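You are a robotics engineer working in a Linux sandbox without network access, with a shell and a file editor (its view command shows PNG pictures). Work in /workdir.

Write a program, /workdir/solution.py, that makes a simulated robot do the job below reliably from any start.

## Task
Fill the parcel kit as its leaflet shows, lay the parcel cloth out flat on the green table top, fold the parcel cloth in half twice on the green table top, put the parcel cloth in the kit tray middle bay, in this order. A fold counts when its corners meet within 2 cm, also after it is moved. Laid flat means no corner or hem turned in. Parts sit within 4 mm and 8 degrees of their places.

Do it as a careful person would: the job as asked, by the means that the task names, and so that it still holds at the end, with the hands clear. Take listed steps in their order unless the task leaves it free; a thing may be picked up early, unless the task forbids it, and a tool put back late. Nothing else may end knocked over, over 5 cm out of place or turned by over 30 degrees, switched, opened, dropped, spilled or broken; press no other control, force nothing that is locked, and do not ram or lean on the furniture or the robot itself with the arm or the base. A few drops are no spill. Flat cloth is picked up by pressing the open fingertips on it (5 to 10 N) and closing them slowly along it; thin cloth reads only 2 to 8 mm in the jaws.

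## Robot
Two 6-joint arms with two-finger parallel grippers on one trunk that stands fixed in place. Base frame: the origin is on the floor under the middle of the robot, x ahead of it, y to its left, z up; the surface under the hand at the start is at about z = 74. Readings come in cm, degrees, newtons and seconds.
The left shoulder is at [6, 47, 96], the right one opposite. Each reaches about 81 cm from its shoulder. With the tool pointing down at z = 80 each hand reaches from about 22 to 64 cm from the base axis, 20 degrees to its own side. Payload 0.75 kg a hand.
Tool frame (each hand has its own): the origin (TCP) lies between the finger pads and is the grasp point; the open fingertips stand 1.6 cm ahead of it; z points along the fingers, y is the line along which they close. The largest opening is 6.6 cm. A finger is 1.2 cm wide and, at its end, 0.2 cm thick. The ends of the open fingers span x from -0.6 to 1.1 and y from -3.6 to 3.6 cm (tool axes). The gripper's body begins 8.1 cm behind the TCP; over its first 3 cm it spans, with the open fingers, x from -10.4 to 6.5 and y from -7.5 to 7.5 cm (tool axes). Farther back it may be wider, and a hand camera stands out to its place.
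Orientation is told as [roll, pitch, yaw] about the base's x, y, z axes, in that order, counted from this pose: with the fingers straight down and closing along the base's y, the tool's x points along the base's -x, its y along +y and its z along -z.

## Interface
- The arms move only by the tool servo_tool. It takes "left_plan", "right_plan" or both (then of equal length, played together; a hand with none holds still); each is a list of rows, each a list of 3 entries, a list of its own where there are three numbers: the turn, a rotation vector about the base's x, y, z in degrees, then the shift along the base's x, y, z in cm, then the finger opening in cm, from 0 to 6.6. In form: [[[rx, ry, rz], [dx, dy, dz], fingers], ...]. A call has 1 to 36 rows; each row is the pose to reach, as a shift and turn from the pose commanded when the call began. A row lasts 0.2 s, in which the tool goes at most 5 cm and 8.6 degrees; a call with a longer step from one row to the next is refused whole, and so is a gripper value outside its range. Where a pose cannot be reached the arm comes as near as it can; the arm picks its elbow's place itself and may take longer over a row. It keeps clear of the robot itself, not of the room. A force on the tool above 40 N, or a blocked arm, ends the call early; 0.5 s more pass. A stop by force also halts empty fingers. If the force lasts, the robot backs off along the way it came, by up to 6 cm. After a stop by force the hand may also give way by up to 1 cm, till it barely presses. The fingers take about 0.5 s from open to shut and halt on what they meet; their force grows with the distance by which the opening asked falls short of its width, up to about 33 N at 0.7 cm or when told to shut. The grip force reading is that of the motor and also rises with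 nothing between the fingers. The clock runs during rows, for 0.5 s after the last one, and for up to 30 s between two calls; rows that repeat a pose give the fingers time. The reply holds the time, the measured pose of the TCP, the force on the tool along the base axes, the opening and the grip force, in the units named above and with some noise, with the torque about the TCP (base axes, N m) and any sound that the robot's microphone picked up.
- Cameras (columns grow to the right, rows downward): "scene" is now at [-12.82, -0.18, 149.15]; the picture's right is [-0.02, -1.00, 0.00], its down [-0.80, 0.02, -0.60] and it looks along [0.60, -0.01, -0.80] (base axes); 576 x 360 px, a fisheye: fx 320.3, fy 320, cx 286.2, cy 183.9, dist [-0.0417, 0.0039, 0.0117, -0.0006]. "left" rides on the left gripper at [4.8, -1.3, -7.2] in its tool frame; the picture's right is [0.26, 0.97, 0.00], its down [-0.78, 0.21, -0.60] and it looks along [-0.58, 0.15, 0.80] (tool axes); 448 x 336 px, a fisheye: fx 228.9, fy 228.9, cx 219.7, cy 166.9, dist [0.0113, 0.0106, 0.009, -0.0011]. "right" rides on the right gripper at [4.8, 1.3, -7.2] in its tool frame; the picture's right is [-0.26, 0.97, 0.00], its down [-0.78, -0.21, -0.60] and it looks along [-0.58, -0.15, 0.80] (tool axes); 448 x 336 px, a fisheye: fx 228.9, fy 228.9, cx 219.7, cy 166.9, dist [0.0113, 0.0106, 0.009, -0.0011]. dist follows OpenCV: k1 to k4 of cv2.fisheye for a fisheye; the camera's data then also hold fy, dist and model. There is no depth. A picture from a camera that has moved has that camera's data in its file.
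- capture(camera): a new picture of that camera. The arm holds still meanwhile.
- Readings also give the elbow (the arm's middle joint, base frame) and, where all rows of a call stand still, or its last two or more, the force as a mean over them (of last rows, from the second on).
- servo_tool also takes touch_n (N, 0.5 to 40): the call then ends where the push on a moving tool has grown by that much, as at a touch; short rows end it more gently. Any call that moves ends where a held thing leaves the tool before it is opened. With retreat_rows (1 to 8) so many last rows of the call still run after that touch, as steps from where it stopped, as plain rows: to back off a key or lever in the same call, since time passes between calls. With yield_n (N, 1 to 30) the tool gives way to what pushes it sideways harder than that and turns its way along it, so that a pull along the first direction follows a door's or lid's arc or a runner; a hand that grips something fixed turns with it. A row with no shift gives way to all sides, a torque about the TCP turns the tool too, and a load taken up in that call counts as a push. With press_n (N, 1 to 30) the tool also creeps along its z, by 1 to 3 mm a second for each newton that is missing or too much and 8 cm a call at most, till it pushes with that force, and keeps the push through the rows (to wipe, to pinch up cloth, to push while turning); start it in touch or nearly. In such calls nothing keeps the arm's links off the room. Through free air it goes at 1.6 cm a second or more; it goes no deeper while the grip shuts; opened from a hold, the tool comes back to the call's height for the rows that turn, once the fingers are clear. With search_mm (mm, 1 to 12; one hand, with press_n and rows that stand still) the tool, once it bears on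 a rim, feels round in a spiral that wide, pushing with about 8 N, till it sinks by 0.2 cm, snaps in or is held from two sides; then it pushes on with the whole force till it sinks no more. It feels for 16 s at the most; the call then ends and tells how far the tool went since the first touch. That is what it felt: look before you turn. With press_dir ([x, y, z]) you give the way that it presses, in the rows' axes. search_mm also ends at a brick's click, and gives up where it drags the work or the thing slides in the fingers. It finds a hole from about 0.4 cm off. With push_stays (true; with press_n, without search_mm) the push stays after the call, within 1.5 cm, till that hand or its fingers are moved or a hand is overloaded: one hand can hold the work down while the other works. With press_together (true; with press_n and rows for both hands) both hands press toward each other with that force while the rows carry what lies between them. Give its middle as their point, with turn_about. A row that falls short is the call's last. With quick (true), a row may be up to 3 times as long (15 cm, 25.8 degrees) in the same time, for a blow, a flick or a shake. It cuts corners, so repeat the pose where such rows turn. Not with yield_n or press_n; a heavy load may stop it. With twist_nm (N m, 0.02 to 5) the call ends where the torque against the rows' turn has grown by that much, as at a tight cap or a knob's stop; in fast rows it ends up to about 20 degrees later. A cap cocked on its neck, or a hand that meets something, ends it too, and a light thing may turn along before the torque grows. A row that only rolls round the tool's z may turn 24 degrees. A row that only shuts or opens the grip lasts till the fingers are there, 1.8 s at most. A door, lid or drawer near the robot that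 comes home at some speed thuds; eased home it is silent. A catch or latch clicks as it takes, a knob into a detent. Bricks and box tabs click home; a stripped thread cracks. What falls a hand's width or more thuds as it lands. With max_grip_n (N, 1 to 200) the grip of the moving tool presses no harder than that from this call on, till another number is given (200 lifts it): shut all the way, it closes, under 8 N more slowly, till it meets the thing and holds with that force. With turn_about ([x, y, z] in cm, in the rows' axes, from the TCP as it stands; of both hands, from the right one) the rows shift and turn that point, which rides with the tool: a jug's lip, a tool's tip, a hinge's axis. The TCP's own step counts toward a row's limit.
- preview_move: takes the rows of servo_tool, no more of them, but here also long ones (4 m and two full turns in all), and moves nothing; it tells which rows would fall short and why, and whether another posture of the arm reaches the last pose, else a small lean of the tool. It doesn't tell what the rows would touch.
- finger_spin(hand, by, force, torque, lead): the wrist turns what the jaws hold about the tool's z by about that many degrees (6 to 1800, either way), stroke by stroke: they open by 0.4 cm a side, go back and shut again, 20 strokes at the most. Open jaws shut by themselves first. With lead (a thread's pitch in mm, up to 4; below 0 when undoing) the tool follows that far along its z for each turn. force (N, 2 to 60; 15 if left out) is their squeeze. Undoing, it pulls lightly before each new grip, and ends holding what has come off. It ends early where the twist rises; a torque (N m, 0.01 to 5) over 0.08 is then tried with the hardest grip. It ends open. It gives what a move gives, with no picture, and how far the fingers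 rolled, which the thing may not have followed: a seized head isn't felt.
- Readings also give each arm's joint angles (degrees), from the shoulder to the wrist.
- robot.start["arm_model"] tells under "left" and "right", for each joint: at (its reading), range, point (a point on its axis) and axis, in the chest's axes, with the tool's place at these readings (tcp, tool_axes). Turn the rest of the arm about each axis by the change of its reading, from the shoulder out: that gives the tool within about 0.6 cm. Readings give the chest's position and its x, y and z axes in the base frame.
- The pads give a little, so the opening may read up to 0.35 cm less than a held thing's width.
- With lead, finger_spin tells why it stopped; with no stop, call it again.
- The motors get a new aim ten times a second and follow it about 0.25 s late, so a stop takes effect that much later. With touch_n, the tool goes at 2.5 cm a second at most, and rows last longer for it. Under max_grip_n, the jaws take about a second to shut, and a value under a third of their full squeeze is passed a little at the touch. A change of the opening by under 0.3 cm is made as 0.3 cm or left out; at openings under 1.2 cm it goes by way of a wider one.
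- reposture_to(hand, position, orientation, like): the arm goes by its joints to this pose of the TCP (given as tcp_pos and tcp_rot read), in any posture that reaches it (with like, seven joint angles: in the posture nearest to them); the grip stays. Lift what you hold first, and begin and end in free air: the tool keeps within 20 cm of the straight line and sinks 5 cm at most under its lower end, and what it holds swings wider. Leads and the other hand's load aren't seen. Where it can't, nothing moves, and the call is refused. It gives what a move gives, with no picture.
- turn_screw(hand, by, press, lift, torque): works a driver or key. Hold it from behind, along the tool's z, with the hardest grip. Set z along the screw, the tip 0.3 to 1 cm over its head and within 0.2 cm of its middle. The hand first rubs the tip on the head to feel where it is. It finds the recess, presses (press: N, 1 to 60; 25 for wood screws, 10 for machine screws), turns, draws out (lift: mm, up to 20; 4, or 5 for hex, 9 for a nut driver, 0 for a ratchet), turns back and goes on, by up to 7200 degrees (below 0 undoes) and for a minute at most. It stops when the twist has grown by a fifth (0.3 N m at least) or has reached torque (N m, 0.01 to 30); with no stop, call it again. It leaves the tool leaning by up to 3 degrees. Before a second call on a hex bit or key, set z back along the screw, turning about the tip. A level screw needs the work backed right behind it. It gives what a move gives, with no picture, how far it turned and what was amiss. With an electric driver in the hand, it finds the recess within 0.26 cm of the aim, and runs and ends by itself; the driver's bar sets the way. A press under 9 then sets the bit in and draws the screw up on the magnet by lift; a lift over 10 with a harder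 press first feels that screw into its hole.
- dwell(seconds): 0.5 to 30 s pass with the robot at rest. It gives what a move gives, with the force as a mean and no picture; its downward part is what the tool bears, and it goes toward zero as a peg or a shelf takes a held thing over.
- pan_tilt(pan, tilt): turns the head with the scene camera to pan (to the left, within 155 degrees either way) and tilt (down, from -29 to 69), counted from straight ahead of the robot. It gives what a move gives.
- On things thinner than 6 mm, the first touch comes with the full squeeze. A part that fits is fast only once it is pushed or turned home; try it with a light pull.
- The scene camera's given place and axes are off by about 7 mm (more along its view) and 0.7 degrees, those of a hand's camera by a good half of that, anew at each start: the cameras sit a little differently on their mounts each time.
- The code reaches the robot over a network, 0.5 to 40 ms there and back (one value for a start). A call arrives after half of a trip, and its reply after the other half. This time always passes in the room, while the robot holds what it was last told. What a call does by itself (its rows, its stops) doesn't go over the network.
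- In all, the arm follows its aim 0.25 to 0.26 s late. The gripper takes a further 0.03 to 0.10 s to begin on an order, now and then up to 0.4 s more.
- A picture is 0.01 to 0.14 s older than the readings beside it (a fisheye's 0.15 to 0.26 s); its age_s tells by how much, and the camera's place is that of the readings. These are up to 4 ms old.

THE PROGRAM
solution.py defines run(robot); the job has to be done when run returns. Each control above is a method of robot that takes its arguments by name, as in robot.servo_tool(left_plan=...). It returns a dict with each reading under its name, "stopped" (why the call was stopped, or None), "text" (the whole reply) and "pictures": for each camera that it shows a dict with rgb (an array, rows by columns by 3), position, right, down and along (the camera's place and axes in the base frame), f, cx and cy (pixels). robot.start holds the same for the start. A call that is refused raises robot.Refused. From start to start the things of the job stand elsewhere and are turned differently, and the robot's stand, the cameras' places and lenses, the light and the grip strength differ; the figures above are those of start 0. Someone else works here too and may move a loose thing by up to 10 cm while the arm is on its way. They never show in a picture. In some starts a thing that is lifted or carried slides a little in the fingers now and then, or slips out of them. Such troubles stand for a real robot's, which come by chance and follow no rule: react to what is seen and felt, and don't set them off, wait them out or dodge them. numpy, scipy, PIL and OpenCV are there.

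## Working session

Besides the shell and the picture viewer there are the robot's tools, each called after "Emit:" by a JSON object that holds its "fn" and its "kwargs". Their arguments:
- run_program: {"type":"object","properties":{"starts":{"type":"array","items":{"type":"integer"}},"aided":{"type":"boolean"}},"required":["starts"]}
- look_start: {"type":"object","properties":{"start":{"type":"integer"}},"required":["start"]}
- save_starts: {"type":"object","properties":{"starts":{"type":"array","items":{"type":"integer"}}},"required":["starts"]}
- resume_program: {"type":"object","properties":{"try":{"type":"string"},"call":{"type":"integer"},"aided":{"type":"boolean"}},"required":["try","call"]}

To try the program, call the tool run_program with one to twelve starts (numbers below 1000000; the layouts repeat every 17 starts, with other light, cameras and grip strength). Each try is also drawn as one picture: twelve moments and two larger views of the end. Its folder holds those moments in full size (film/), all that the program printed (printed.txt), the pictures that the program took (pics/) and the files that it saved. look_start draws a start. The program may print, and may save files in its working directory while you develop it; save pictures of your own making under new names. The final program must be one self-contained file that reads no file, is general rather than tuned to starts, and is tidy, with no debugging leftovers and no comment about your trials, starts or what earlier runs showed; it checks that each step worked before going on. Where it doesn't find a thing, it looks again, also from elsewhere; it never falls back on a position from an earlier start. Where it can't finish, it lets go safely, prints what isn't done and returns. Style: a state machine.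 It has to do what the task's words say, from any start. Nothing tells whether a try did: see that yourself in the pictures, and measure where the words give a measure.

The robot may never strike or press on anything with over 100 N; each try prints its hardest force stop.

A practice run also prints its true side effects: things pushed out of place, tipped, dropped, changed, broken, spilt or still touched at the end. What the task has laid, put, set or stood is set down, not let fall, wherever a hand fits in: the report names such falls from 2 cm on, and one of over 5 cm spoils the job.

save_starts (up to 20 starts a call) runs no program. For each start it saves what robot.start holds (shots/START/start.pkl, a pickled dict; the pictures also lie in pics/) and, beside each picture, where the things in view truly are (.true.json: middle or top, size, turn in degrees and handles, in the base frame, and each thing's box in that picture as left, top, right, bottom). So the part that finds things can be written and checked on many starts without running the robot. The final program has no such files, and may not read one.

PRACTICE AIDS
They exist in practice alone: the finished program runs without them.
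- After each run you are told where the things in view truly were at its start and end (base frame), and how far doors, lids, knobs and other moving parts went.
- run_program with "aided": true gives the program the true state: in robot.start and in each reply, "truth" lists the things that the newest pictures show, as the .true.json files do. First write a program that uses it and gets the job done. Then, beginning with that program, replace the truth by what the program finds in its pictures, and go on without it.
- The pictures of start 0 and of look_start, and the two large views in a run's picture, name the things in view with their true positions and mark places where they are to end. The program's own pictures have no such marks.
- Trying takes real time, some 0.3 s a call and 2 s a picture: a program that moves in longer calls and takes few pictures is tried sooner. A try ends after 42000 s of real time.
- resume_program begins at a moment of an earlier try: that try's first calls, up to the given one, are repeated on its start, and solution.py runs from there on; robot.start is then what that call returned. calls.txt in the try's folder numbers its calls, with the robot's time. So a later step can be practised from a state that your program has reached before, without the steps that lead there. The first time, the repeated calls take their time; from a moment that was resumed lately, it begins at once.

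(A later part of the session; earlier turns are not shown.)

```bash
cd /workdir; sed -n 1,180p src/h_cloth.py
```

```text
# ---------------------------------------------------------------- laying out, folding and stowing the cloth

class Cloth:
    """Spreads the cloth by its corners, folds it twice, and lays it in the tray.

    It is folded from far to near, then from right to left, so its four corners end at the near left.
    """

    SIZES = ((SHORT, LONG), (LONG, SHORT / 2), (LONG / 2, SHORT / 2 + 1))
    CURES = ("wipe", "turn over", "wipe", "wipe")
    DUTIES = ("the cloth is not laid flat", "its first fold is not made", "its second fold is not made",
              "it is not in the middle bay")

    def __init__(self, rig, finder):
        self.rig, self.finder = rig, finder
        self.hands = Hands(rig, finder.cloth)
        self.outline = self.expected = self.closed = self.doubted = None
        self.begin()

    def begin(self):
        """Forgets what has been done to the cloth."""
        self.tail = self.hem = self.pinched = None
        self.spans, self.remedies, self.areas = [], [], []
        self.rounds = self.cures = self.lacking = self.folds = self.slides = self.stage = 0
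        self.face, self.diagonal, self.slanted = 1, 1, False

    @property
    def board(self):
        """Where the leaflet begins, behind the place for the cloth."""
        return apply(self.finder.leaflet.T, [[0, -LEAFLET.WIDTH / 2, 0], [0, 8, 0]])[:, 0].min()

    @property
    def wall(self):
        """Where the tray begins, to the right of the place for the cloth."""
        return apply(self.finder.tray.T, TRAY.pieces()[0])[:, 1].max()

    @property
    def place(self):
        """Where the middle of the flat cloth is to lie."""
        front = self.finder.front
        near = np.clip(front + 0.45 * (self.board - front - SHORT), front + 0.4, max(23, front + 3))
        return on_table((near + SHORT / 2, max(9.3, self.wall + 26)))

    @property
    def margins(self):
        """How long, short, bowed and blunt the flat cloth may seem; once it is turned over, its hems stand up a little."""
        leeway, late = np.clip((len(self.remedies) - np.array((4, 14))) / 8, 0, 1)
        over, bow, blunt = (1.3, 1.2, 1.0) if self.face > 0 else (1.8, 1.8, 1.7)
        return over, 1.3 + 0.7 * leeway, bow + 0.4 * leeway, blunt + 0.6 * late

    # ------------------------------------------------------------ looking

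    def picture(self, arm=None):
        view = self.rig.picture(arm)
        for thing in (self.finder.leaflet, self.finder.tray):
            for piece in thing.shape.pieces():
                view.hide(apply(thing.T, piece), 2)
        dbg.view(self, view)  # DBG
        return view

    def seen(self, *views):
        return Outline(views, self.finder.front, right=min(-48, self.finder.tray.T[1, 3] - 14))

    def expect(self, middle, one, other):
        """Notes a rectangle as the place where the cloth should now be."""
        shares = mesh(*[np.linspace(-0.54, 0.54, 7)] * 2)
        points = (middle + shares[np.abs(shares).max(1) > 0.5] @ (one, other))[:, :2]
        self.expected = np.maximum(points, (self.finder.front + 0.8, -np.inf))

    def look(self):
        """Looks at the cloth from both sides, and again wherever its border was hidden."""
        rig, finder = self.rig, self.finder
        points, self.expected = self.expected, None
        for arm in rig.arms:
            arm.grip = OPEN
        if points is None:
            rig.park(*rig.arms)
            finder.overview()
            points = self.seen(self.picture()).rim[::10]
        middle, views = points.mean(0), []
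        wanted = {arm: points[np.sign(arm.shoulder[1]) * (points - middle)[:, 1] > -3] for arm in rig.arms}
        for distance in (36, 30, 38):
            goals = {arm: rig.viewpoint(arm, on_table((own.min(0) + own.max(0)) / 2), distance,
                                        pitches=(-15, -30, -45, 0), points=on_table(own)) for arm, own in wanted.items()}
            goals = {arm: T for arm, T in goals.items() if T is not None}
            crowded = len(goals) == 2 and apart(*(arm.balls(T, OPEN) for arm, T in goals.items())) < 4
            for group in [{arm: T} for arm, T in goals.items()] if crowded else [goals]:
                rig.go_all(({rig.other(arm): rig.other(arm).park for arm in group} if crowded else {}) | group)
                views += [self.picture(arm) for arm in group]
            views.append(self.picture())
            self.outline = self.seen(*views)
            hidden = self.outline.rim[~self.outline.sure]
            if len(hidden) < 12:
                break
            hidden = hidden[norm(hidden - hidden[len(hidden) // 2]) < 15]
            wanted = {min(rig.arms, key=lambda arm: norm(arm.shoulder[:2] - hidden.mean(0))): hidden}
        finder.cloth.shape, finder.cloth.T = Heap(self.outline.chart, self.outline.mask), np.eye(4)
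        dbg.outline(self, views[-1:] + views[:-1])  # DBG

    def approach(self, grabs, poses):
        """Brings the hands over their pinches, makes sure that the cloth still lies as it did, and gives their views.

        A raised hem may make it seem moved; that is taken to be so if the look after such a doubt found it in place.
        """
        self.hands.hover(grabs, poses)
        views = {arm: self.picture(arm) for arm in grabs}
        points, depths = on_table(self.outline.chart.xy[self.outline.mask], 0.15), self.outline.depths()[self.outline.mask]
        gone = Outline.STEP ** 2 * max((view.sees(points) & (depths > 0.3 + 0.055 * norm(points - view.eye))
                                        & (sample(view.covered(), view.pixel(points)) < 0.2)).sum() for view in views.values())
        log('gone', gone)  # DBG
        doubted, self.doubted = self.doubted, None
        if gone > 10 and (doubted is None or norm(doubted - self.outline.middle) > 1.5):
            self.doubted = self.outline.middle
            raise Retry("the cloth has been moved")
        return views

    def locate(self, ear, reach, views):
        """Moves an ear's tip to where the first view that shows them has its outermost edges meet, if that is within reach."""
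        for view in views:
            try:
                now = Outline([view], self.finder.front, ear.tip)
            except Retry:
                continue
            rim = (on_table(now.rim) - ear.tip) @ ear.axes.T
            near = rim[now.sure & (norm(rim - rim[rim.sum(1).argmin()]) < 4.5)]
            if len(near) > 20 and np.ptp(near, axis=0).min() > 1.5:
                tip = np.percentile(near, 10, axis=0)
                log('locate', view.arm and view.arm.name, ear.tip[:2], tip, len(near), norm(near - tip).min(), (ear.tip + tip @ ear.axes)[:2])  # DBG
                if norm(tip) < reach and norm(near - tip).min() < 1.8:
                    ear.tip = ear.tip + tip @ ear.axes
                    return tip @ ear.axes
        log('locate: not found', ear.tip[:2])  # DBG
        return np.zeros(3)

    def inspect(self):
        """Tells the step that the cloth is ready for."""
        self.look()
        margins = (self.margins, (2.4, 3.5, 2.5), (2.6, 3.5, 2.5))
        fault = self.outline.fault(self.SIZES[self.folds], *margins[self.folds])
        if self.folds == 2 and self.outline.wrinkles() > 0.035:
            fault = "its top layer is crumpled"
        log('wrinkles %.3f' % self.outline.wrinkles()); fault = dbg.verdict(self, fault)  # DBG
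        if not fault:
            self.stage = self.folds + 1
            return ("fold" if self.slanted else "slant", "fold over", "stow")[self.folds]
        print(f"the cloth is not {'folded well' if self.folds else 'flat'} yet: {fault}")
        if self.folds:
            return "unfold"
        self.stage, self.slanted = 0, False
        self.remedies.append(self.remedy())
        return self.remedies[-1]

    def remedy(self):
        """The next step towards a flat cloth: it is pulled, or wiped, for as long as that gains something.

        What stays turned in is wiped out; where that fails it lies underneath, and the cloth is turned over.
        """
        self.areas.append(self.outline.area / LONG / SHORT)
        if not self.remedies:
            return "draw out"
        last, flaps = self.remedies[-1], self.flaps()
        row = len(list(itertools.takewhile(lambda step: step == last, self.remedies[::-1])))
        pulls, lacked, self.lacking = row * (last == "pull"), self.lacking, sum(flap.missing for flap in flaps)
        log('flaps', [(f.tip[:2], f.missing) for f in flaps])  # DBG
        if flaps and (last == "turn over" or last == "wipe" and row < 4 and self.lacking < lacked - 0.5):
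            return "wipe"
        cure, unwiped = self.CURES[self.cures % len(self.CURES)], last == "wipe" and row == 1 and self.lacking > 1.3
        if flaps and (pulls >= (2 if self.cures else 4) or cure == "turn over" and unwiped):
            self.cures += 1
            return cure
        area = self.areas[-1]
        gaining = pulls < 4 or area > max(self.areas[-4:-2], default=0) + 0.02
        log('frame', self.outline.frame(), area)  # DBG
        return "pull" if pulls < 7 and (area > 0.88 or gaining and area > 0.45 and self.outline.frame()[0] < 10) else "spread"

    # ------------------------------------------------------------ spreading

    def draw_out(self):
        """Drags the heap's near lobes apart and towards the robot, which bares the corners that lie in them."""
        hands, points = self.hands, self.outline.chart.xy[self.outline.mask]
```

```bash
cd /workdir; sed -n 400,714p src/h_cloth.py
```

```text
        if landings:
            hands.lay(landings, plan)
        else:
            hands.carry(plan)
            hands.release(rig.arms)
        self.tail, self.pinched = sense * X, end + np.outer((0.5, -0.5), span * Y)
        self.spans.append(span)
        self.expect(middle, X * depth, Y * max(span + 6, 34))

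    def fetch(self):
        """Brings the cloth within reach of both hands, or shakes it up, by taking it with one."""
        hands, options = self.hands, []
        middle, shake = self.outline.middle, self.rounds % 8 == 0
        for corner, arm in itertools.product(self.outline.corners()[:7], self.rig.arms):
            grab = self.corner_grab(corner)
            lead = unit(on_table((36, 3)) - middle)
            end = on_table((36, 3), 1) + 9 * lead
            grab.stops = [grab.point + 6 * Z, *([on_table((33, 3 - 8 * arm.sign), 44)] * shake), end + 6 * Z, end]
            grab.spins = np.zeros(len(grab.stops))
            options.append((hands.ease(arm, grab) / 3 - 3 * unit(corner.point - middle) @ lead - corner.score, arm, grab))
        return self.haul(options)

    def unfold(self):
        """Lifts a badly folded cloth by the tip of its top layer until it falls open, and lays it down to begin anew."""
        outward, options = np.cross(self.closed, Z) - self.closed, []
        corner = max(self.outline.corners(), key=lambda corner: corner.point @ outward)
        way = on_table(((38, -3), (35, 5), (32, 13), (30, 18))) + np.outer((46, 25, 9, 1), Z)
        for arm, inset in itertools.product(self.rig.arms, (2.0, 3.0)):
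            grab = Grab(corner.point + inset * turn(2, corner.inward)[:, 0], corner.inward + 90, 2.6, slack=45)
            grab.stops = np.vstack([grab.point + np.outer((6, 32), Z), way])
            grab.spins = np.zeros(len(grab.stops))
            options.append((self.hands.ease(arm, grab) + inset, arm, grab))
        self.begin()
        return self.haul(options)

    def haul(self, options):
        """Takes the cloth with one hand through the stops of a grab; the options are (cost, arm, grab)."""
        hands = self.hands
        for _, arm, grab in sorted(options, key=lambda entry: entry[0])[:6]:
            plan = hands.plan({arm: grab})
            if plan:
                log('fetch', arm.name, grab.point, grab.stops[-1])  # DBG
                self.approach({arm: grab}, plan[0])
                hands.take({arm: grab}, plan[0])
                dbg.quick(self, 'u-taken')  # DBG
                self.finder.cloth.T = self.tail = None
                hands.carry(plan[1:], 2.5)
                hands.release([arm])
                dbg.quick(self, 'u-laid')  # DBG
                return "inspect"
        raise Retry("no hand reaches the cloth")

    def put_down(self):
        """After a mishap: lowers what the hands still hold onto the middle of the table, and frees them."""
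        rig, hands = self.rig, self.hands
        arms, self.expected = hands.holding, None
        for arm in rig.arms:
            if arm not in arms:
                rig.fingers({arm: max(arm.width, 3.0)})
                rig.rise(arm)
        if len(arms) == 1:
            rig.park(rig.other(arms[0]))
        tips = np.array([apply(arm.tcp, PAD) for arm in arms])
        if arms and (tips[:, 2].max() > TABLE + 4 or tips[:, 1].max() < self.wall):
            middle, height = tips.mean(0), tips[:, 2].max() - TABLE
            offsets = (tips - middle) * (1, 1, 0)
            offsets *= 15 / max(15, norm(offsets[0]))
            lifts = [on_table(middle, 36), on_table((38, 2), 36)] * int(middle[1] < self.wall + 5)
            for x, y in ((29, 6), (33, 9), (27, 0), (36, 3)):
                way = np.array((lifts or [on_table((42, y), min(height, 36))])
                               + [on_table((x + 7, y), min(height, 36) / 2 + 1), on_table((x, y), 1)])
                plan = hands.onward({arm: way + offset for arm, offset in zip(arms, offsets)})
                if plan:
                    hands.carry(plan)
                    break
            self.tail = None
        if arms:
            hands.release(arms)

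    # ------------------------------------------------------------ folding

    def crease_grabs(self, ends, way, lift):
        """The grabs that lift the cloth by the crease between its ends, and take the crease's middle along a way."""
        ends = ends + np.outer((0.3, -0.35) if self.face > 0 else (0, 0.15), np.cross(unit(ends[0] - ends[1]), Z))
        across, grabs = unit(ends[0] - ends[1]), {}
        swivel, half = wrap(90 - heading(across)), norm(ends[0] - ends[1]) / 2 - 2.6
        for arm, sense in zip(self.rig.arms, (1, -1)):
            grab = grabs[arm] = Grab(ends.mean(0) + sense * half * across, heading(across) + 90, 4.5)
            middle = ends.mean(0) + lift * Z
            grab.stops = np.vstack([middle + sense * half * across, (middle + way[0]) / 2 + sense * half * turn(2, swivel / 2) @ across,
                                    way + sense * half * Y])
            grab.spins, grab.force = swivel * np.r_[0, 0.5, np.ones(len(way))], 6.5
        return grabs

    def fold(self):
        """Pinches the cloth at both ends of the crease, lifts it so that it hangs double, and lays it down trailing."""
        hands, quad, hang = self.hands, self.outline.quad(), SHORT / 2 - 2.2
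        middles = (quad + np.roll(quad, -1, 0)) / 2
        ends = max((middles[::2], middles[1::2]), key=lambda ends: norm(ends[0] - ends[1]))
        for x, y in itertools.product((0, 1.5, -1.5), (13.5, 11.5)):
            tips = on_table((max(29.5, self.finder.front + 6.5) + x, y))
            grabs = self.crease_grabs(ends[np.argsort(-ends[:, 1])], grazing(tips, hang, tips[0] - 20.5), hang + 5.5)
            plan = hands.plan(grabs)
            log('fold way', ends[:, :2].round(1).tolist(), tips[:2], 0)  # DBG
            if plan:
                break
        else:
            print("the hands do not reach the crease")
            self.remedies.append("pull" if self.remedies[-2:] != ["pull"] * 2 else "spread")
            return self.remedies[-1]
        self.approach(grabs, plan[0])
        dbg.status('before fold')  # DBG
        hands.take(grabs, plan[0])
        dbg.quick(self, 'f-taken')  # DBG
        self.finder.cloth.T = self.tail = None
        hands.carry(plan[1:4], 2.0)
        self.rig.call("dwell", seconds=0.5)
        dbg.quick(self, 'f-hanging')  # DBG
        hands.carry(plan[4:6], 1.5)
        dbg.quick(self, 'f-grazed')  # DBG
        hands.carry(plan[6:], 1.5)
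        dbg.quick(self, 'f-landed')  # DBG
        hands.loosen(grabs, 3.0, 0.1 * Z, 2.5 * (X + Z))
        dbg.quick(self, 'f-released')  # DBG
        self.expect(tips + SHORT / 4 * X, SHORT / 2 * X, LONG * Y)
        self.folds, self.closed = 1, -Y
        return "inspect"

    def fold_over(self):
        """Lifts the strip's right end with both hands, draws its left end near, and turns the one over onto the other."""
        rig, hands, quad = self.rig, self.hands, self.outline.quad()
        start, end = (row[np.argsort(row[:, 0])] for row in np.split(quad[np.argsort(quad[:, 1])], 2))
        along = unit(end[1] - start[1])
        across = np.cross(along, Z)
        ears = {rig.left: Ear(start[0], along, across), rig.right: Ear(start[1], along, -across)}
        grabs = {rig.left: Shove(ears[rig.left], (-0.6, 2.2), 4.4, 2 * PLY, (0.29, OPEN)),
                 rig.right: Shove(ears[rig.right], (-0.6, 1.4), 4.4, 2 * PLY)}
        arc = np.array([(-22.5, 22), (-18.5, 19), (-9, 13), (-3, 5.5), (0, 1.5)]) @ (along, Z)
        for y in max(5, self.wall + 24.5) + np.array([0, 1.5, -1.5]):
            move = (y - start[0, 1] - 3.8) * along
            way = np.vstack([3 * along + 6 * Z, move + arc])
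            for grab in grabs.values():
                grab.stops, grab.spins = grab.point + grab.draw + way, np.zeros(len(way))
            plan = hands.plan(grabs)
            log('fold over way', start[:, :2].round(1).tolist(), y, 0, plan and list(plan[0].values()))  # DBG
            if plan:
                break
        else:
            print("the hands do not reach the end of the folded cloth")
            return "unfold"
        views = self.approach(grabs, plan[0])
        poses = {arm: shifted(T, self.locate(ears[arm], 2.5, [views[arm]])) for arm, T in plan[0].items()}
        dbg.quick(self, 'before')  # DBG
        hands.take(grabs, poses)
        dbg.quick(self, 'taken', rig.left)  # DBG
        self.finder.cloth.T = None
        pads = {arm: on_table(apply(arm.tcp, PAD)) for arm in grabs}
        tail = Ear(start[0] + move + 6 * along, -along, across)
        length = np.clip((pads[rig.left] - ears[rig.left].tip) @ along, 3.2, 3.9)

        def onto_tail(stops):
            shift = tail.tip - ears[rig.left].tip - 0.1 * across - (2 * length + 0.3) * along
            return hands.onward({arm: pad + shift + stops for arm, pad in pads.items()})

        hands.carry(hands.onward({arm: pad + way[:2] for arm, pad in pads.items()}) or plan[1:3], 2.2)
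        self.locate(tail, 7, (self.picture(arm) for arm in (None, rig.left)))
        dbg.quick(self, 'drawn', None, tail.tip); log('ear', length, pads[rig.left] - ears[rig.left].tip)  # DBG
        hands.carry(onto_tail(arc[1:-1] + 0.3 * along) or plan[3:-1], 2.2)
        self.locate(tail, 4, [self.picture(rig.left)])
        dbg.quick(self, 'aim', None, tail.tip)  # DBG
        hands.carry(onto_tail(np.outer((3, 1.5), Z)) or plan[-1:], 1.0)
        self.expect(tail.tip - LONG / 4 * along + SHORT / 4 * across, LONG / 2 * along, SHORT / 2 * across)
        self.folds, self.closed = 2, -along
        hands.loosen(grabs, 2.4, 1.2 * along, along + 3 * Z)
        dbg.quick(self, 'folded', rig.left)  # DBG
        rig.slide(rig.right, shifted(rig.right.tcp, 4 * Z - 14 * Y))
        hands.wipe(rig.left, [Shove(Ear(tail.tip + 4 * PLY * Z, -along, across), (-0.35, margin), OPEN, -0.23)
                              for margin in (norm(start[1] - start[0]) - 1.9, 1.9)])
        dbg.quick(self, 'wiped', rig.left)  # DBG
        return "inspect"

    # ------------------------------------------------------------ stowing

    def packet(self):
        """The packet's corners, the middle of its closed edge, and the direction in which that edge faces."""
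        quad = self.outline.quad()
        middles = (quad + np.roll(quad, -1, 0)) / 2
        k = (unit(middles - quad.mean(0)) @ self.closed).argmax()
        self.closed = unit(middles[k] - middles[k - 2])
        return quad, middles[k], self.closed

    def bay(self):
        """The middle of the tray on the table, and the direction along its bays towards the robot."""
        T = self.finder.tray.T
        return on_table(pos(T)), -np.sign(T[0, 0]) * T[:3, 0]

    def lane(self, quad, goal, swivel):
        """The places of the packet's middle, and its turns, on a smooth way to the goal between tray and leaflet."""
        tray, leaflet, middle = self.finder.tray, self.finder.leaflet, quad.mean(0)
        rim = np.vstack(np.linspace(quad, np.roll(quad, 1, 0), 9)) - middle
        gate = (apply(tray.T, TRAY.half) + apply(leaflet.T, -LEAFLET.WIDTH / 2 * Y)) / 2
        marks = np.array([middle, *[gate, on_table((goal[0], self.wall))] * int(middle[1] > self.wall), goal])
        arcs = np.r_[0, np.cumsum(norm(np.diff(marks[:, :2], axis=0)))]
        shares = np.linspace(0, 1, 3 + 2 * int(arcs[-1] / 8))
        way = np.array([*(np.interp(shares * arcs[-1], arcs, marks[:, k]) for k in (0, 1)), swivel * shares]).T

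        def misfit(inner):
            way[1:-1] = inner.reshape(-1, 3)
            swept, steps = apply(pose(on_table(way, 1), turn(2, way[:, 2])), rim), np.diff(way, axis=0) * (1, 1, 0.2)
            gaps = np.minimum(box_distance(apply(inv(tray.T), swept)[..., :2], TRAY.half[:2]), leaflet.distance(swept))
            return np.r_[0.4 * steps.ravel(), np.diff(steps, axis=0).ravel(), np.maximum(3.5 - gaps, 0).ravel()]

        misfit(least_squares(misfit, way[1:-1].flatten(), max_nfev=30).x)
        gap = 3.5 - misfit(way[1:-1].copy())[6 * len(way) - 9:].max()  # DBG
        dbg.V['gap'] = gap  # DBG
        return on_table(way[::2]), way[::2, 2]

    def slide(self):
        """Slides the packet round the tray to behind its far wall, turning its closed edge towards the middle bay."""
        hands, arm = self.hands, self.rig.right
        (quad, edge, closed), (centre, inward) = self.packet(), self.bay()
        middle, swivel = quad.mean(0), wrap(heading(inward) - heading(closed))
        goal = centre - (16.4 + norm(edge - middle)) * inward
        way, spins = self.lane(quad, goal, swivel)
        grab = Grab.skid(way + turn(2, spins) @ (2.2 * np.cross(Z, closed)), heading(closed) + 90 + spins, 6.0)
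        plan = hands.plan({arm: grab})
        log('slide way', middle[:2], swivel, 'gap', dbg.V['gap'], np.c_[way[:, :2], spins].round(0).tolist(), 0)  # DBG
        if not plan:
            raise Retry("the right hand cannot slide the packet")
        self.approach({arm: grab}, plan[0])
        dbg.quick(self, 'before slide')  # DBG
        hands.drag(plan, 7)
        dbg.quick(self, 'slid')  # DBG
        self.closed, self.slides = inward, self.slides + 1
        self.expect(goal, LONG / 2 * inward, SHORT / 2 * np.cross(Z, inward))
        return "inspect"

    def stow(self):
        """Pinches the packet's closed edge, and tows it over the far wall into the middle bay."""
        rig, hands, finder, arm = self.rig, self.hands, self.finder, self.rig.right
        finder.follow(finder.tray, rig.picture())
        (quad, edge, closed), (centre, inward) = self.packet(), self.bay()
        side, swivel = np.cross(Z, inward), wrap(heading(inward) - heading(closed))
        beyond, aside = (centre - edge) @ inward, (quad.mean(0) - centre) @ side
        log('packet', beyond, aside, swivel)  # DBG
        if abs(beyond - 17.4) > 2.2 + self.slides / 4 or max(abs(aside), abs(swivel) / 7) > 1 + self.slides / 2:
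            return "slide"
        grab = Shove(Ear(edge, -closed, np.cross(Z, closed)), (-0.9, 0), 5.0, 2.8 * PLY)
        grab.rises = ((0.55, 0.8), (0.6, 1.3))
        way = np.array([(-16.4, 9.5), (-12.4, 12.7), (-6.4, 13.5), (-1.4, 11), (2.3, 7.5), (5.6, 4), (7.8, 1.7)]) @ (inward, Z)
        grab.stops = np.vstack([grab.point + grab.draw + 1.5 * inward + 6 * Z, centre + way])
        grab.spins = swivel * np.r_[0, np.ones(len(way))]
        plan = hands.plan({arm: grab})
        log('stow way', edge[:2], 0, plan and [plan[0][arm], plan[-1][arm]])  # DBG
        if not plan:
            raise Retry("the right hand cannot tow the packet into the tray")
        self.approach({arm: grab}, plan[0])
        dbg.quick(self, 's-before')  # DBG
        hands.take({arm: grab}, plan[0])
        dbg.quick(self, 's-taken', arm)  # DBG
        finder.cloth.T = None
        hands.carry(plan[1:], 1.5)
        dbg.quick(self, 's-landed', arm)  # DBG
        hands.loosen([arm], 3.0, 1.2 * inward + 0.3 * Z, 3.5 * Z)
        dbg.quick(self, 's-opened')  # DBG
        return "square"

    def hems(self, spot=(11.5, 6), distance=17):
        """Looks down on the packet's open corner, if possible from its side."""
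        rig, arm, (centre, inward) = self.rig, self.rig.right, self.bay()
        origin, axes = centre + 1.5 * Z, np.array([-inward, np.cross(inward, Z)])
        arm.grip = OPEN
        for side, rolls in itertools.product((90, -90), ((0,), (12, -12), (24, -24))):
            goal = rig.viewpoint(arm, origin + spot @ axes, distance, [heading(inward) + side], (0, -15, 15), rolls)
            if goal is not None:
                rig.go(arm, goal)
                break
        view = rig.picture(arm)
        dbg.view(self, view, 'hems%d' % spot[0]); log('hems view', side, rolls, goal)  # DBG
        return Hems(view, origin, axes)

    def nudge(self, start, move):
        """Presses the fingertips on the packet in the bay, and slides it; both are told outward and towards its open side."""
        hands, arm, (centre, inward) = self.hands, self.rig.right, self.bay()
        way = np.linspace(start, np.add(start, move), 3) @ (-inward, np.cross(inward, Z))
        grab = Grab.skid(centre + (3 + TRAY.FLOOR + 4 * PLY) * Z + way, np.full(len(way), heading(inward)), 1.5, 15)
        plan = hands.onward({arm: [grab, *grab.stops]})
        log('nudge', start, move, plan and [p[arm] for p in plan])  # DBG
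        if plan:
            self.rig.glide({arm: [shifted(plan[0][arm], 3.5 * Z)]}, 1.5, openings={arm: grab.opening})
            hands.drag(plan, 6)

    def square(self):
        """Where the packet's top hem lags behind the others, lines them up against the walls of the bay."""
        hems = self.hems()
        if hems.lead - hems.top > 1.65:
            self.nudge((hems.top - 4, hems.side - 4.5), (11.7 - hems.top, min(10.2 - hems.side, 3)))
        return "check"

    def check(self):
        """Looks whether the packet lies in the middle bay."""
        rig, tray = self.rig, self.finder.tray
        floor = apply(tray.T, mesh(np.linspace(-7, 7, 15), np.linspace(-5, 5, 11), [TRAY.FLOOR + 1]))
        walls = apply(tray.T, TRAY.lines[np.abs(TRAY.lines[:, 1]) < 10, :3])
        rig.right.grip = OPEN
        goal = rig.viewpoint(rig.right, pos(tray.T), 28, pitches=(-30, -15, -45, 0), points=walls)
        if goal is not None:
            rig.go(rig.right, goal)
        view = rig.picture(rig.right)
        filled = (sample(view.share("cloth", "white", "tinted"), view.pixel(floor)) > 0.5)[view.sees(floor)]
        log('check', filled.sum(), len(filled)); dbg.view(self, view, 'check'); dbg.quick(self, 'stowed')  # DBG
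        if filled.sum() < 0.4 * len(filled) + 1:
            raise Retry("the packet is not in the middle bay")
        self.stage = len(self.DUTIES)
        return "finish"
```

```bash
cd /workdir; cat dev/e16.py; sed -n '/^class Hems/,$p' src/e_outline.py; ls -d tries/* 2>/dev/null | tail -20; ls
```

```text
# ---- dev: full aided run with variants
import os, time, traceback, json
def bias(job):
    A, B = [], []
    for t in job.finder.parts:
        c = [np.array(u['centre']) for u in dbg.STATE.get('truth') or [] if u['name'] == t.shape.name]
        if t.T is not None and c:
            c = min(c, key=lambda p: norm(p - t.middle))
            if norm(c - t.middle) < 2.5: A.append(c[:2]); B.append(t.middle[:2])
    if len(A) > 3:
        A, B = np.array(A), np.array(B); a, b = A - A.mean(0), B - B.mean(0)
        ang = np.degrees(np.arctan2((a[:, 0] * b[:, 1] - a[:, 1] * b[:, 0]).sum(), (a * b).sum()))
        R = turn(2, ang); dbg.BIAS[0] = pose(np.r_[B.mean(0), 0] - R @ np.r_[A.mean(0), 0], R); log('BIAS', len(A), ang, B.mean(0) - A.mean(0))
def ticket():
    "a number that no other start of this run has drawn"
    d = '/workdir/dev/tickets/' + os.path.basename(os.getcwd())[:3]; os.makedirs(d, exist_ok=True)
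    for k in range(99):
        try: os.close(os.open(f'{d}/{k}', os.O_CREAT | os.O_EXCL)); return k
        except FileExistsError: pass

def variant(k):
    return {'pin': (0.6, 0.35)[k % 2]}
def survey(job):
    n = job.survey(); bias(job); return n
CAP = 78
def stretch(c, pin, opening, force=6):
    hands, arm, (centre, inward) = c.hands, c.rig.right, c.bay()
    side = np.cross(inward, Z)
    shove = Shove(Ear(centre + (3 + TRAY.FLOOR + 4 * PLY) * Z + np.array(pin) @ (-inward, side), inward, side), (-opening, 0), opening, -0.08)
    plan = hands.onward({arm: [shove]})
    log('stretch plan', pin, opening, plan and plan[0][arm])
    if plan:
        T = shifted(plan[0][arm], -shove.draw)
        c.rig.glide({arm: [shifted(T, 3.5 * Z)]}, 1.8, openings={arm: opening})
        hands.stroke({arm: T}, {arm: lambda T, s: shifted(T, -s * (OPEN - opening) / 2 * inward)}, {arm: OPEN}, force)
        hands.lift([arm], 5)
def tell(c, name, h=None):
    C = dbg.own()
    if C is None: return
    centre, inward = c.bay(); C = C[[1, 0, 3, 2]] - centre
    log('TRAY', name, 'x', (C @ -inward).round(1), 'y', (C @ np.cross(inward, Z)).round(1), 'z', C[:, 2].round(1), '%.1f/%.1f' % (norm(C[:, None, :2] - C[:, :2]).max(), norm(C[:, None] - C).max()),
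        *(['seen top %.1f lead %.1f side %.1f' % (h.top, h.lead, h.side)] if h else []))
def closed_edge(c):
    centre, inward = c.bay(); view = c.rig.right.sight
    xs = np.arange(-12.2, -2, 0.1); P = centre + 1.2 * Z + mesh(xs, np.linspace(3, 5, 5)) @ np.array([-inward, np.cross(inward, Z)])
    on = ((sample(view.share("cloth", "white", "tinted"), view.pixel(P)) > 0.4) & view.sees(P)).reshape(len(xs), 5).mean(1) > 0.5
    return xs[on.argmax()] if on.any() and view.sees(P).mean() > 0.7 else None
def square(job):
    c = job.cloth
    def seen(name, *a):
        try: h = c.hems(*a)
        except Retry as e: log('no hems', e); h = None
        tell(c, name, h); return h
    seen('far', (-5, 4), 19); edge = closed_edge(c)
    h = seen('landed')
    if h is None: return 'check'
    log('closed edge', edge)
    edge = h.top - 19.3 if edge is None else edge
    y = min(h.side - 2.6, 5.2)
    for k, (x, o) in enumerate(((edge + 1.0, 3.6), (edge + 4.5, 3.6), (edge + 8.5, 3.6), (min(h.top - 7.6, 3.5), 3.6))):
        stretch(c, (x, y), o); tell(c, 'stretch%d' % k)
    seen('stretched out', (14, 6)); h = seen('stretched') or h
    # staged pushes
    x, y = h.top - 3.5, h.side - 4.2
    for name, goal in (('push 10.9', 10.9), ('push 11.7', 11.7)):
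        if goal - 3.5 - x > 0.25:
            c.nudge((x, y), (goal - 3.5 - x, 0)); x = goal - 3.5; tell(c, name)
    h = seen('pushed') or h
    d = float(np.clip(10.0 - h.side, 0.5, 3)); c.nudge((x, y), (0, d)); y += d; tell(c, 'aside')
    c.nudge((x, y), (-1.2, -0.8)); seen('back')
    return 'check'
def inspect(job):
    c = job.cloth; first = c.folds == 2 and not c.slides
    n = job.inspect(); C = dbg.own()
    if first and C is not None and norm(C[:, None, :2] - C[:, :2]).max() > 3.0 and time.time() - dbg.V['T0'] < 60 * (CAP - 14):
        log('XP REDO'); return 'unfold'
    return n
def run(robot):
    job, T0 = Job(robot), time.time()
    V = variant(ticket()); dbg.V.update({'quick': 1, 'keep': 1, 'go on': 1, 'trace': 1, 'veto': 0, 'T0': T0} | V); log('XP VARIANT', V)
    def wrap_state(name, f):
        def g(job):
            late = (time.time() - T0) / 60 - CAP
            if late > 0 and name not in ('finish', 'check', 'square') or name in ('spread', 'turn over') and late > -12 or name in ('pull', 'wipe') and late > -3:
                log('TIME UP'); dbg.status('end'); return 'done'
            try:
                n = f(job); log('did', name, 'min', (time.time() - T0) / 60)
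                return n
            except Retry:
                if name in ('check', 'square'): log('XP failed', traceback.format_exc()[-200:]); return 'finish'
                raise
            except Exception as e:
                log('EXCEPTION', traceback.format_exc()); raise Retry('EXCEPTION ' + repr(e)[:80])
        return g
    Job.STATES = {k: wrap_state(k, f) for k, f in (Job.STATES | {'survey': survey, 'square': square, 'inspect': inspect}).items()}
    Job.PATIENCE = {'kit': 14, 'cloth': 46}; job.run(); log('REAL MIN', (time.time() - T0) / 60, 'cpu', time.process_time())
class Hems:
    """How far a packet in the bay reaches, seen from close by: its top hem and the leading one along the first axis,
    and its open side along the second.
    """

    def __init__(self, view, origin, axes):
        chart = Chart((4, 1), (13.2, 9.8), 0.05)
        points, (x, y) = origin + chart.xy @ axes, np.moveaxis(chart.xy, -1, 0)
        pixels, seen = view.pixel(points), np.uint8(view.sees(points))
        cloth = seen & (sample(view.share("cloth", "white", "tinted"), pixels) > 0.4)
        cloth = cv2.morphologyEx(cloth, cv2.MORPH_OPEN, np.ones((5, 5))) > 0
        if cloth.mean() < 0.1:
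            raise Retry("the packet's hems are not in the bay")
        self.side = np.percentile((y * cloth).max(1)[cloth.any(1)], 60)
        columns = np.flatnonzero(abs(y[0] - self.side + 2.05) < 1.55)
        self.lead = np.percentile((x * cloth).max(0)[columns], 80)
        light = cv2.GaussianBlur(sample(np.log(view.rgb.sum(-1, dtype=np.float32) + 12), pixels), (0, 0), 1.2)
        falls = (np.roll(light, 3, 0) - np.roll(light, -3, 0)) * cv2.erode(seen, np.ones((9, 9)), borderValue=0)
        slants = np.int32(np.outer(np.linspace(-0.3, 0.3, 13), columns - columns[-1]).round())
        rows = np.clip(np.arange(len(x))[:, None, None] + slants, 0, len(x) - 1)
        steps = np.percentile(falls[rows, columns], 35, axis=-1).max(1) * (x[:, 0] > self.lead - 5)
        first = (steps > 0.09).argmax()
        self.top = min(x[first + steps[first:first + 10].argmax(), 0], self.lead) if first else self.lead


def excess(quad, size):
    """How much longer its sides are than those of a rectangle of this size."""
    sides = norm(np.roll(quad, -1, 0) - quad)
    return sides - np.tile(sorted(size, reverse=bool(sides[0] > sides[1])), 2)


def bisectors(quad):
    """The directions that lead inward from its corners."""
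    return unit(unit(np.roll(quad, 1, 0) - quad) + unit(np.roll(quad, -1, 0) - quad))


def straight(shares, values):
    """The values at shares 0 and 1 of a straight line through the known values, outliers left aside."""
    known = np.isfinite(values)
    if known.sum() < 4:
        return np.full(2, np.nan)
    factors, values = np.stack([1 - shares, shares], -1)[known], values[known]
    ends = np.full(2, np.median(values))
    for scale in (0.6, 0.3, 0.2, 0.2):
        weights = 1 / (1 + ((values - factors @ ends) / scale) ** 2)
        ends = np.linalg.solve(factors.T * weights @ factors + 0.02 * np.array([[1, -1], [-1, 1]]), factors.T @ (weights * values))
    return ends

dev
final_034.py
pics
runs
shots
solution.py
src
src_014
src_015
src_016
src_016b
src_017
src_020
src_021
src_022
src_023
src_025
src_026
src_027
src_031
src_032
src_032b
src_033
src_034
src_035
start0
```

```bash
cd /workdir/runs; ls | tail -30; for d in $(ls -d 035*); do echo == $d; grep -h "TRAY\|REAL MIN" $d/printed.txt | grep -v "stretch[0-9]" | cut -c1-220; done
```

```text
033_start214
033_start215
033_start216
033_start217
033_start219
033_start220
034_start221
034_start222
034_start223
034_start224
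034_start225
034_start226
034_start227
034_start228
034_start229
034_start230
034_start231
034_start232
035_start233
035_start234
035_start235
035_start236
035_start237
035_start238
035_start239
035_start240
035_start241
035_start242
035_start243
035_start244
== 035_start233
== 035_start234
== 035_start235
== 035_start236
== 035_start237
== 035_start238
== 035_start239
== 035_start240
== 035_start241
== 035_start242
== 035_start243
== 035_start244
```

```bash
nproc; free -g; uptime; ps aux --sort=-%cpu | head -8
```

```text
2
               total        used        free      shared  buff/cache   available
Mem:               3           0           3           0           0           3
Swap:              0           0           0
 12:57:18 up 1 day,  5:51,  0 users,  load average: 0.00, 0.03, 0.09
USER       PID %CPU %MEM    VSZ   RSS TTY      STAT START   TIME COMMAND
root         1  0.7  0.4  69356 16908 ?        S<Ll Dec29  13:38 /process_api --firecracker-init --addr 0.0.0.0:2024 --max-ws-buffer-size 32768 --block-local-connections --log-vsock-port 5002 --control-vsock-port 5001 --listen-vsock-port 2024 --tcp-readiness-only --auth-required
root     19811  0.2  0.0      0     0 ?        I    12:56   0:00 [kdamond.0]
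root     19303  0.0  0.0      0     0 ?        I    11:10   0:01 [kworker/0:0-virtio_vsock]
root        15  0.0  0.0      0     0 ?        I    Dec29   0:24 [rcu_preempt]
root     19463  0.0  0.0      0     0 ?        I    12:33   0:00 [kworker/1:1-virtio_vsock]
root        43  0.0  0.0      0     0 ?        SN   Dec29   0:14 [khugepaged]
```

```bash
cd /workdir/runs; ls 035_start235 | head -20; for d in $(ls -d 035*); do echo == $d; grep -h "TRAY\|REAL MIN" $d/*.txt $d/*.log 2>/dev/null| grep -v "stretch[0-9]" | cut -c1-220; done
```

```text
calls.txt
dbg
film
film.png
keep
log.txt
pics
printed.txt
solution.py
trace.txt
== 035_start233
[452 889] REAL MIN 66.15 cpu 92.25
== 035_start234
[563 1129] REAL MIN 80.12 cpu 132.03
== 035_start235
[459 908] TRAY far x [10.4  8.6 10.3  8. ] y [6.4 7.7 6.7 7. ] z [0.5 0.5 1.8 1.3] 2.5/2.6 seen top 10.8 lead 10.8 side 7.7
[461 911] TRAY landed x [10.4  8.6 10.3  8. ] y [6.4 7.7 6.7 7. ] z [0.5 0.5 1.8 1.3] 2.5/2.6 seen top 8.4 lead 10.7 side 7.8
[483 954] TRAY stretched out x [12.3 11.1 12.3 10.5] y [5.  6.4 5.2 5.8] z [0.5 0.5 2.2 1.3] 2.0/2.4 seen top 10.9 lead 12.4 side 7.0
[485 956] TRAY stretched x [12.3 11.1 12.3 10.5] y [5.  6.4 5.2 5.8] z [0.5 0.5 2.2 1.3] 2.0/2.4 seen top 10.9 lead 12.5 side 6.9
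[491 967] TRAY push 11.7 x [12.3 11.5 12.3 10.8] y [5.1 6.5 5.3 6. ] z [0.5 0.5 2.4 1.5] 1.7/2.4
[493 969] TRAY pushed x [12.3 11.5 12.3 10.8] y [5.1 6.5 5.3 6. ] z [0.5 0.5 2.4 1.5] 1.7/2.4 seen top 11.1 lead 12.6 side 7.1
[499 980] TRAY aside x [12.3 11.6 12.3 10.8] y [6.  8.5 7.3 8. ] z [0.5 0.6 2.7 1.6] 2.6/2.7
[507 992] TRAY back x [12.1 10.7 12.3 10.1] y [6.3 8.1 7.  7.5] z [0.5 0.5 1.9 0.9] 2.3/2.5 seen top 10.4 lead 12.5 side 8.4
[510 1001] REAL MIN 83.67 cpu 95.83
== 035_start236
[537 1087] TRAY far x [9.2 8.9 9.6 7.6] y [6.7 7.2 6.7 6.9] z [0.5 0.6 1.2 2. ] 2.0/2.2 seen top 9.5 lead 9.5 side 7.2
[539 1089] TRAY landed x [9.2 8.9 9.6 7.6] y [6.7 7.2 6.7 6.9] z [0.5 0.6 1.2 2. ] 2.0/2.2 seen top 7.5 lead 9.5 side 7.3
[556 1122] TRAY stretched out x [9.2 8.8 9.8 8. ] y [6.7 7.2 6.6 6.7] z [0.5 0.6 1.2 2. ] 1.8/2.0 seen top 7.7 lead 9.7 side 7.2
[558 1124] TRAY stretched x [9.2 8.8 9.8 8. ] y [6.7 7.2 6.6 6.7] z [0.5 0.6 1.2 2. ] 1.8/2.0 seen top 7.8 lead 9.7 side 7.3
[564 1135] TRAY push 10.9 x [12.  11.8 12.1 10.9] y [6.7 7.2 6.5 6.7] z [0.5 0.7 1.9 2. ] 1.2/1.9
[570 1146] TRAY push 11.7 x [12.2 12.1 12.2 11.4] y [6.7 7.2 6.5 6.8] z [0.5 0.7 2.2 1.8] 0.9/1.7
[572 1147] TRAY pushed x [12.2 12.1 12.2 11.4] y [6.7 7.2 6.5 6.8] z [0.5 0.7 2.2 1.8] 0.9/1.7 seen top 11.4 lead 12.2 side 7.5
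[578 1158] TRAY aside x [12.2 12.1 12.2 11.4] y [8.  9.  8.4 8.7] z [0.5 0.7 2.2 1.9] 1.1/1.8
[586 1171] TRAY back x [11.6 11.4 12.2 10.6] y [7.7 8.5 7.9 8.1] z [0.5 0.7 1.4 1.9] 1.6/1.8 seen top 10.6 lead 12.1 side 8.5
[589 1179] REAL MIN 94.00 cpu 106.97
== 035_start237
[466 916] TRAY far x [11.1 11.4 11.7  9.9] y [6.1 6.5 6.5 6.5] z [0.5 0.6 1.7 2. ] 1.8/2.1 seen top 10.4 lead 12.0 side 6.9
[468 918] TRAY landed x [11.1 11.4 11.7  9.9] y [6.1 6.5 6.5 6.5] z [0.5 0.6 1.7 2. ] 1.8/2.1 seen top 9.9 lead 11.8 side 6.9
[490 964] TRAY stretched out x [10.2 10.5 10.9  9.3] y [6.6 7.1 7.1 7. ] z [0.5 0.7 1.6 1.8] 1.6/1.6 seen top 9.2 lead 10.8 side 7.3
[492 965] TRAY stretched x [10.2 10.5 10.9  9.3] y [6.6 7.1 7.1 7. ] z [0.5 0.7 1.6 1.8] 1.6/1.6 seen top 9.2 lead 10.8 side 7.3
[498 976] TRAY push 10.9 x [11.6 11.9 12.1 10.8] y [6.6 7.1 6.9 7. ] z [0.5 0.6 1.9 1.8] 1.3/1.6
[504 987] TRAY push 11.7 x [11.9 12.1 12.1 11.2] y [6.6 7.  6.7 7. ] z [0.5 0.9 2.3 1.8] 0.9/1.8
[506 988] TRAY pushed x [11.9 12.1 12.1 11.2] y [6.6 7.  6.7 7. ] z [0.5 0.9 2.3 1.8] 0.9/1.8 seen top 11.3 lead 12.3 side 7.4
[512 1000] TRAY aside x [11.9 12.1 12.1 11.1] y [8.5 8.8 8.6 8.9] z [0.5 1.2 2.3 2. ] 1.0/1.8
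[520 1012] TRAY back x [11.  11.3 11.6 10.2] y [8.2 8.6 8.5 8.5] z [0.5 0.7 1.6 1.9] 1.4/1.6 seen top 10.1 lead 11.6 side 8.7
[523 1020] REAL MIN 85.69 cpu 94.85
== 035_start238
[559 1109] TRAY far x [9.9 9.3 9.5 7.9] y [5.4 5.9 6.  6.4] z [0.5 0.7 1.7 2.1] 2.3/2.8 seen top 9.7 lead 9.7 side 6.3
[561 1111] TRAY landed x [9.9 9.3 9.5 7.9] y [5.4 5.9 6.  6.4] z [0.5 0.7 1.7 2.1] 2.3/2.8 seen top 7.9 lead 10.0 side 6.4
[578 1145] TRAY stretched out x [9.4 8.9 9.1 7.4] y [5.8 6.2 6.4 6.7] z [0.6 0.7 1.6 2.1] 2.2/2.7 seen top 7.3 lead 9.8 side 6.6
[580 1146] TRAY stretched x [9.4 8.9 9.1 7.4] y [5.8 6.2 6.4 6.7] z [0.6 0.7 1.6 2.1] 2.2/2.7 seen top 7.3 lead 9.6 side 6.6
[586 1158] TRAY push 10.9 x [12.  12.1 12.1 10.6] y [6.  6.4 6.6 6.8] z [0.5 0.6 1.9 2. ] 1.7/2.3
[592 1168] TRAY push 11.7 x [12.  12.1 12.1 11. ] y [6.  6.4 6.5 6.8] z [0.5 1.  2.1 1.9] 1.4/2.0
[594 1170] TRAY pushed x [12.  12.1 12.1 11. ] y [6.  6.4 6.5 6.8] z [0.5 1.  2.1 1.9] 1.4/2.0 seen top 11.0 lead 12.2 side 6.9
[600 1181] TRAY aside x [12.1 12.  12.  10.8] y [7.7 8.8 9.  9.3] z [0.5 0.9 2.1 1.9] 2.1/2.5
[608 1194] TRAY back x [11.6 11.4 11.6 10. ] y [7.6 8.4 8.6 8.8] z [0.5 0.8 1.7 1.9] 2.0/2.4 seen top 10.1 lead 11.6 side 8.7
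[611 1202] REAL MIN 94.42 cpu 117.05
== 035_start239
[540 1122] REAL MIN 76.60 cpu 108.34
== 035_start240
[532 1033] TRAY far x [10.2  9.9  9.4  8.7] y [4.  4.5 4.1 4.2] z [0.5 0.5 1.5 1.9] 1.5/2.1 seen top 9.5 lead 9.6 side 5.3
[534 1035] TRAY landed x [10.2  9.9  9.4  8.7] y [4.  4.5 4.1 4.2] z [0.5 0.5 1.5 1.9] 1.5/2.1 seen top 9.0 lead 10.3 side 5.4
[551 1068] TRAY stretched out x [10.4 10.2  9.7  9.2] y [3.9 4.4 4.1 4. ] z [0.5 0.6 1.4 1.7] 1.2/1.7 seen top 9.5 lead 10.7 side 5.5
[553 1070] TRAY stretched x [10.4 10.2  9.7  9.2] y [3.9 4.4 4.1 4. ] z [0.5 0.6 1.4 1.7] 1.2/1.7 seen top 9.4 lead 10.5 side 5.4
[559 1082] TRAY push 10.9 x [11.6 11.3 10.9 10.3] y [3.9 4.3 4.  4. ] z [0.5 0.6 1.4 1.8] 1.3/1.8
[565 1092] TRAY push 11.7 x [11.6 11.6 11.4 10.8] y [3.9 4.4 4.1 4.1] z [0.5 0.8 1.3 1.8] 0.9/1.5
[567 1094] TRAY pushed x [11.6 11.6 11.4 10.8] y [3.9 4.4 4.1 4.1] z [0.5 0.8 1.3 1.8] 0.9/1.5 seen top 11.1 lead 11.7 side 5.7
[573 1105] TRAY aside x [11.6 11.5 11.1 10.4] y [6.4 7.1 6.8 6.8] z [0.5 0.6 1.5 1.9] 1.3/1.9
[581 1117] TRAY back x [11.  10.8 10.5  9.7] y [6.  6.6 6.3 6.2] z [0.5 0.6 1.3 1.8] 1.3/1.8 seen top 9.8 lead 11.0 side 7.2
[584 1126] REAL MIN 88.72 cpu 99.66
== 035_start241
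[579 1154] REAL MIN 80.92 cpu 116.99
== 035_start242
[458 925] TRAY far x [8.9 8.8 9.  8. ] y [8.7 8.9 9.  8.9] z [0.5 0.9 1.3 1.8] 1.0/1.6 seen top 8.9 lead 9.4 side 8.4
[460 927] TRAY landed x [8.9 8.8 9.  8. ] y [8.7 8.9 9.  8.9] z [0.5 0.9 1.3 1.8] 1.0/1.6 seen top 8.0 lead 9.3 side 8.9
[482 971] TRAY stretched out x [8.2 8.1 8.4 7.2] y [9.1 9.2 9.2 9.2] z [0.5 0.8 1.  1.7] 1.2/1.6 seen top 6.8 lead 8.7 side 9.2
[484 972] TRAY stretched x [8.2 8.1 8.4 7.2] y [9.1 9.2 9.2 9.2] z [0.5 0.8 1.  1.7] 1.2/1.6 seen top 6.8 lead 8.7 side 9.2
[490 985] TRAY push 10.9 x [12.  11.9 11.9 11. ] y [9.  9.2 9.2 9.2] z [0.5 0.9 1.8 1.8] 1.0/1.7
[496 995] TRAY push 11.7 x [12.2 12.1 12.3 11.5] y [8.9 9.1 9.2 9.1] z [0.5 1.1 1.4 1.8] 0.8/1.5
[498 997] TRAY pushed x [12.2 12.1 12.3 11.5] y [8.9 9.1 9.2 9.1] z [0.5 1.1 1.4 1.8] 0.8/1.5 seen top 11.4 lead 12.4 side 9.2
[504 1008] TRAY aside x [12.2 12.1 12.3 11.5] y [9.  9.2 9.2 9.2] z [0.5 1.  1.2 1.8] 0.8/1.5
[512 1020] TRAY back x [11.2 11.1 11.3 10.4] y [8.8 8.9 9.  8.9] z [0.5 0.8 1.2 1.8] 0.9/1.5 seen top 10.3 lead 11.7 side 9.0
[515 1028] REAL MIN 90.69 cpu 132.48
== 035_start243
[511 984] TRAY far x [8.  7.2 8.7 5.5] y [8.7 9.4 8.9 9.4] z [0.5 0.7 2.  1.6] 3.2/3.3 seen top 9.3 lead 9.4 side 8.5
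[513 987] TRAY landed x [8.  7.2 8.7 5.5] y [8.7 9.4 8.9 9.4] z [0.5 0.7 2.  1.6] 3.2/3.3 seen top 5.9 lead 9.0 side 9.1
[531 1022] TRAY stretched out x [7.5 6.7 8.  4.8] y [8.9 9.4 9.1 9.4] z [0.5 0.5 2.1 1.5] 3.2/3.3 seen top 4.9 lead 8.4 side 9.2
[533 1023] TRAY stretched x [7.5 6.7 8.  4.8] y [8.9 9.4 9.1 9.4] z [0.5 0.5 2.1 1.5] 3.2/3.3 seen top 5.0 lead 8.4 side 9.2
[539 1036] TRAY push 10.9 x [11.9 11.6 12.2 10.2] y [8.9 9.4 8.6 9.3] z [0.5 1.2 3.5 1.3] 2.1/3.1
[546 1048] TRAY push 11.7 x [12.1 11.9 12.3 10.7] y [8.9 9.4 8.3 9.4] z [0.5 1.2 3.8 1.3] 1.9/3.4
[548 1050] TRAY pushed x [12.1 11.9 12.3 10.7] y [8.9 9.4 8.3 9.4] z [0.5 1.2 3.8 1.3] 1.9/3.4 seen top 10.6 lead 12.7 side 9.2
[554 1061] TRAY aside x [12.1 11.9 12.1 10.8] y [9.  9.4 8.3 9.4] z [0.5 1.2 4.  1.3] 1.7/3.6
[563 1075] TRAY back x [12.1 11.4 12.1 10. ] y [9.  9.4 8.6 9.4] z [0.5 0.8 3.2 1.1] 2.2/3.1 seen top 9.4 lead 12.5 side 9.2
[566 1083] REAL MIN 90.13 cpu 105.53
== 035_start244
[494 987] TRAY far x [8.9 7.4 7.9 6.8] y [7.6 8.8 8.9 9.2] z [0.6 0.8 2.8 2.8] 2.7/3.5 seen top 7.7 lead 9.2 side 8.4
[496 989] TRAY landed x [8.9 7.4 7.9 6.8] y [7.6 8.8 8.9 9.2] z [0.6 0.8 2.8 2.8] 2.7/3.5 seen top 7.1 lead 9.2 side 9.2
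[518 1033] TRAY stretched out x [7.3 5.6 6.4 5.2] y [8.1 9.2 9.  9.2] z [0.6 0.7 2.4 2.6] 2.4/3.1 seen top 5.8 lead 8.1 side 8.5
[520 1035] TRAY stretched x [7.3 5.6 6.4 5.2] y [8.1 9.2 9.  9.2] z [0.6 0.7 2.4 2.6] 2.4/3.1 seen top 5.7 lead 7.9 side 8.9
[526 1047] TRAY push 10.9 x [12.  10.4 10.8 10.1] y [7.9 9.2 9.1 9.2] z [0.6 0.5 2.7 2.9] 2.2/3.2
[532 1058] TRAY push 11.7 x [12.  10.9 11.2 10.7] y [7.9 9.2 9.1 9.2] z [0.5 0.5 2.7 3. ] 1.8/3.1
[534 1060] TRAY pushed x [12.  10.9 11.2 10.7] y [7.9 9.2 9.1 9.2] z [0.5 0.5 2.7 3. ] 1.8/3.1 seen top 11.1 lead 12.1 side 9.2
[540 1071] TRAY aside x [12.  10.9 11.3 10.7] y [8.  9.2 9.2 9.2] z [0.5 0.5 2.4 2.7] 1.7/2.8
[548 1083] TRAY back x [11.   9.8 10.7  9.6] y [7.8 8.8 9.  9.2] z [0.5 0.6 2.2 1.9] 2.1/2.5 seen top 9.9 lead 11.3 side 9.0
[551 1092] REAL MIN 88.43 cpu 108.03
```

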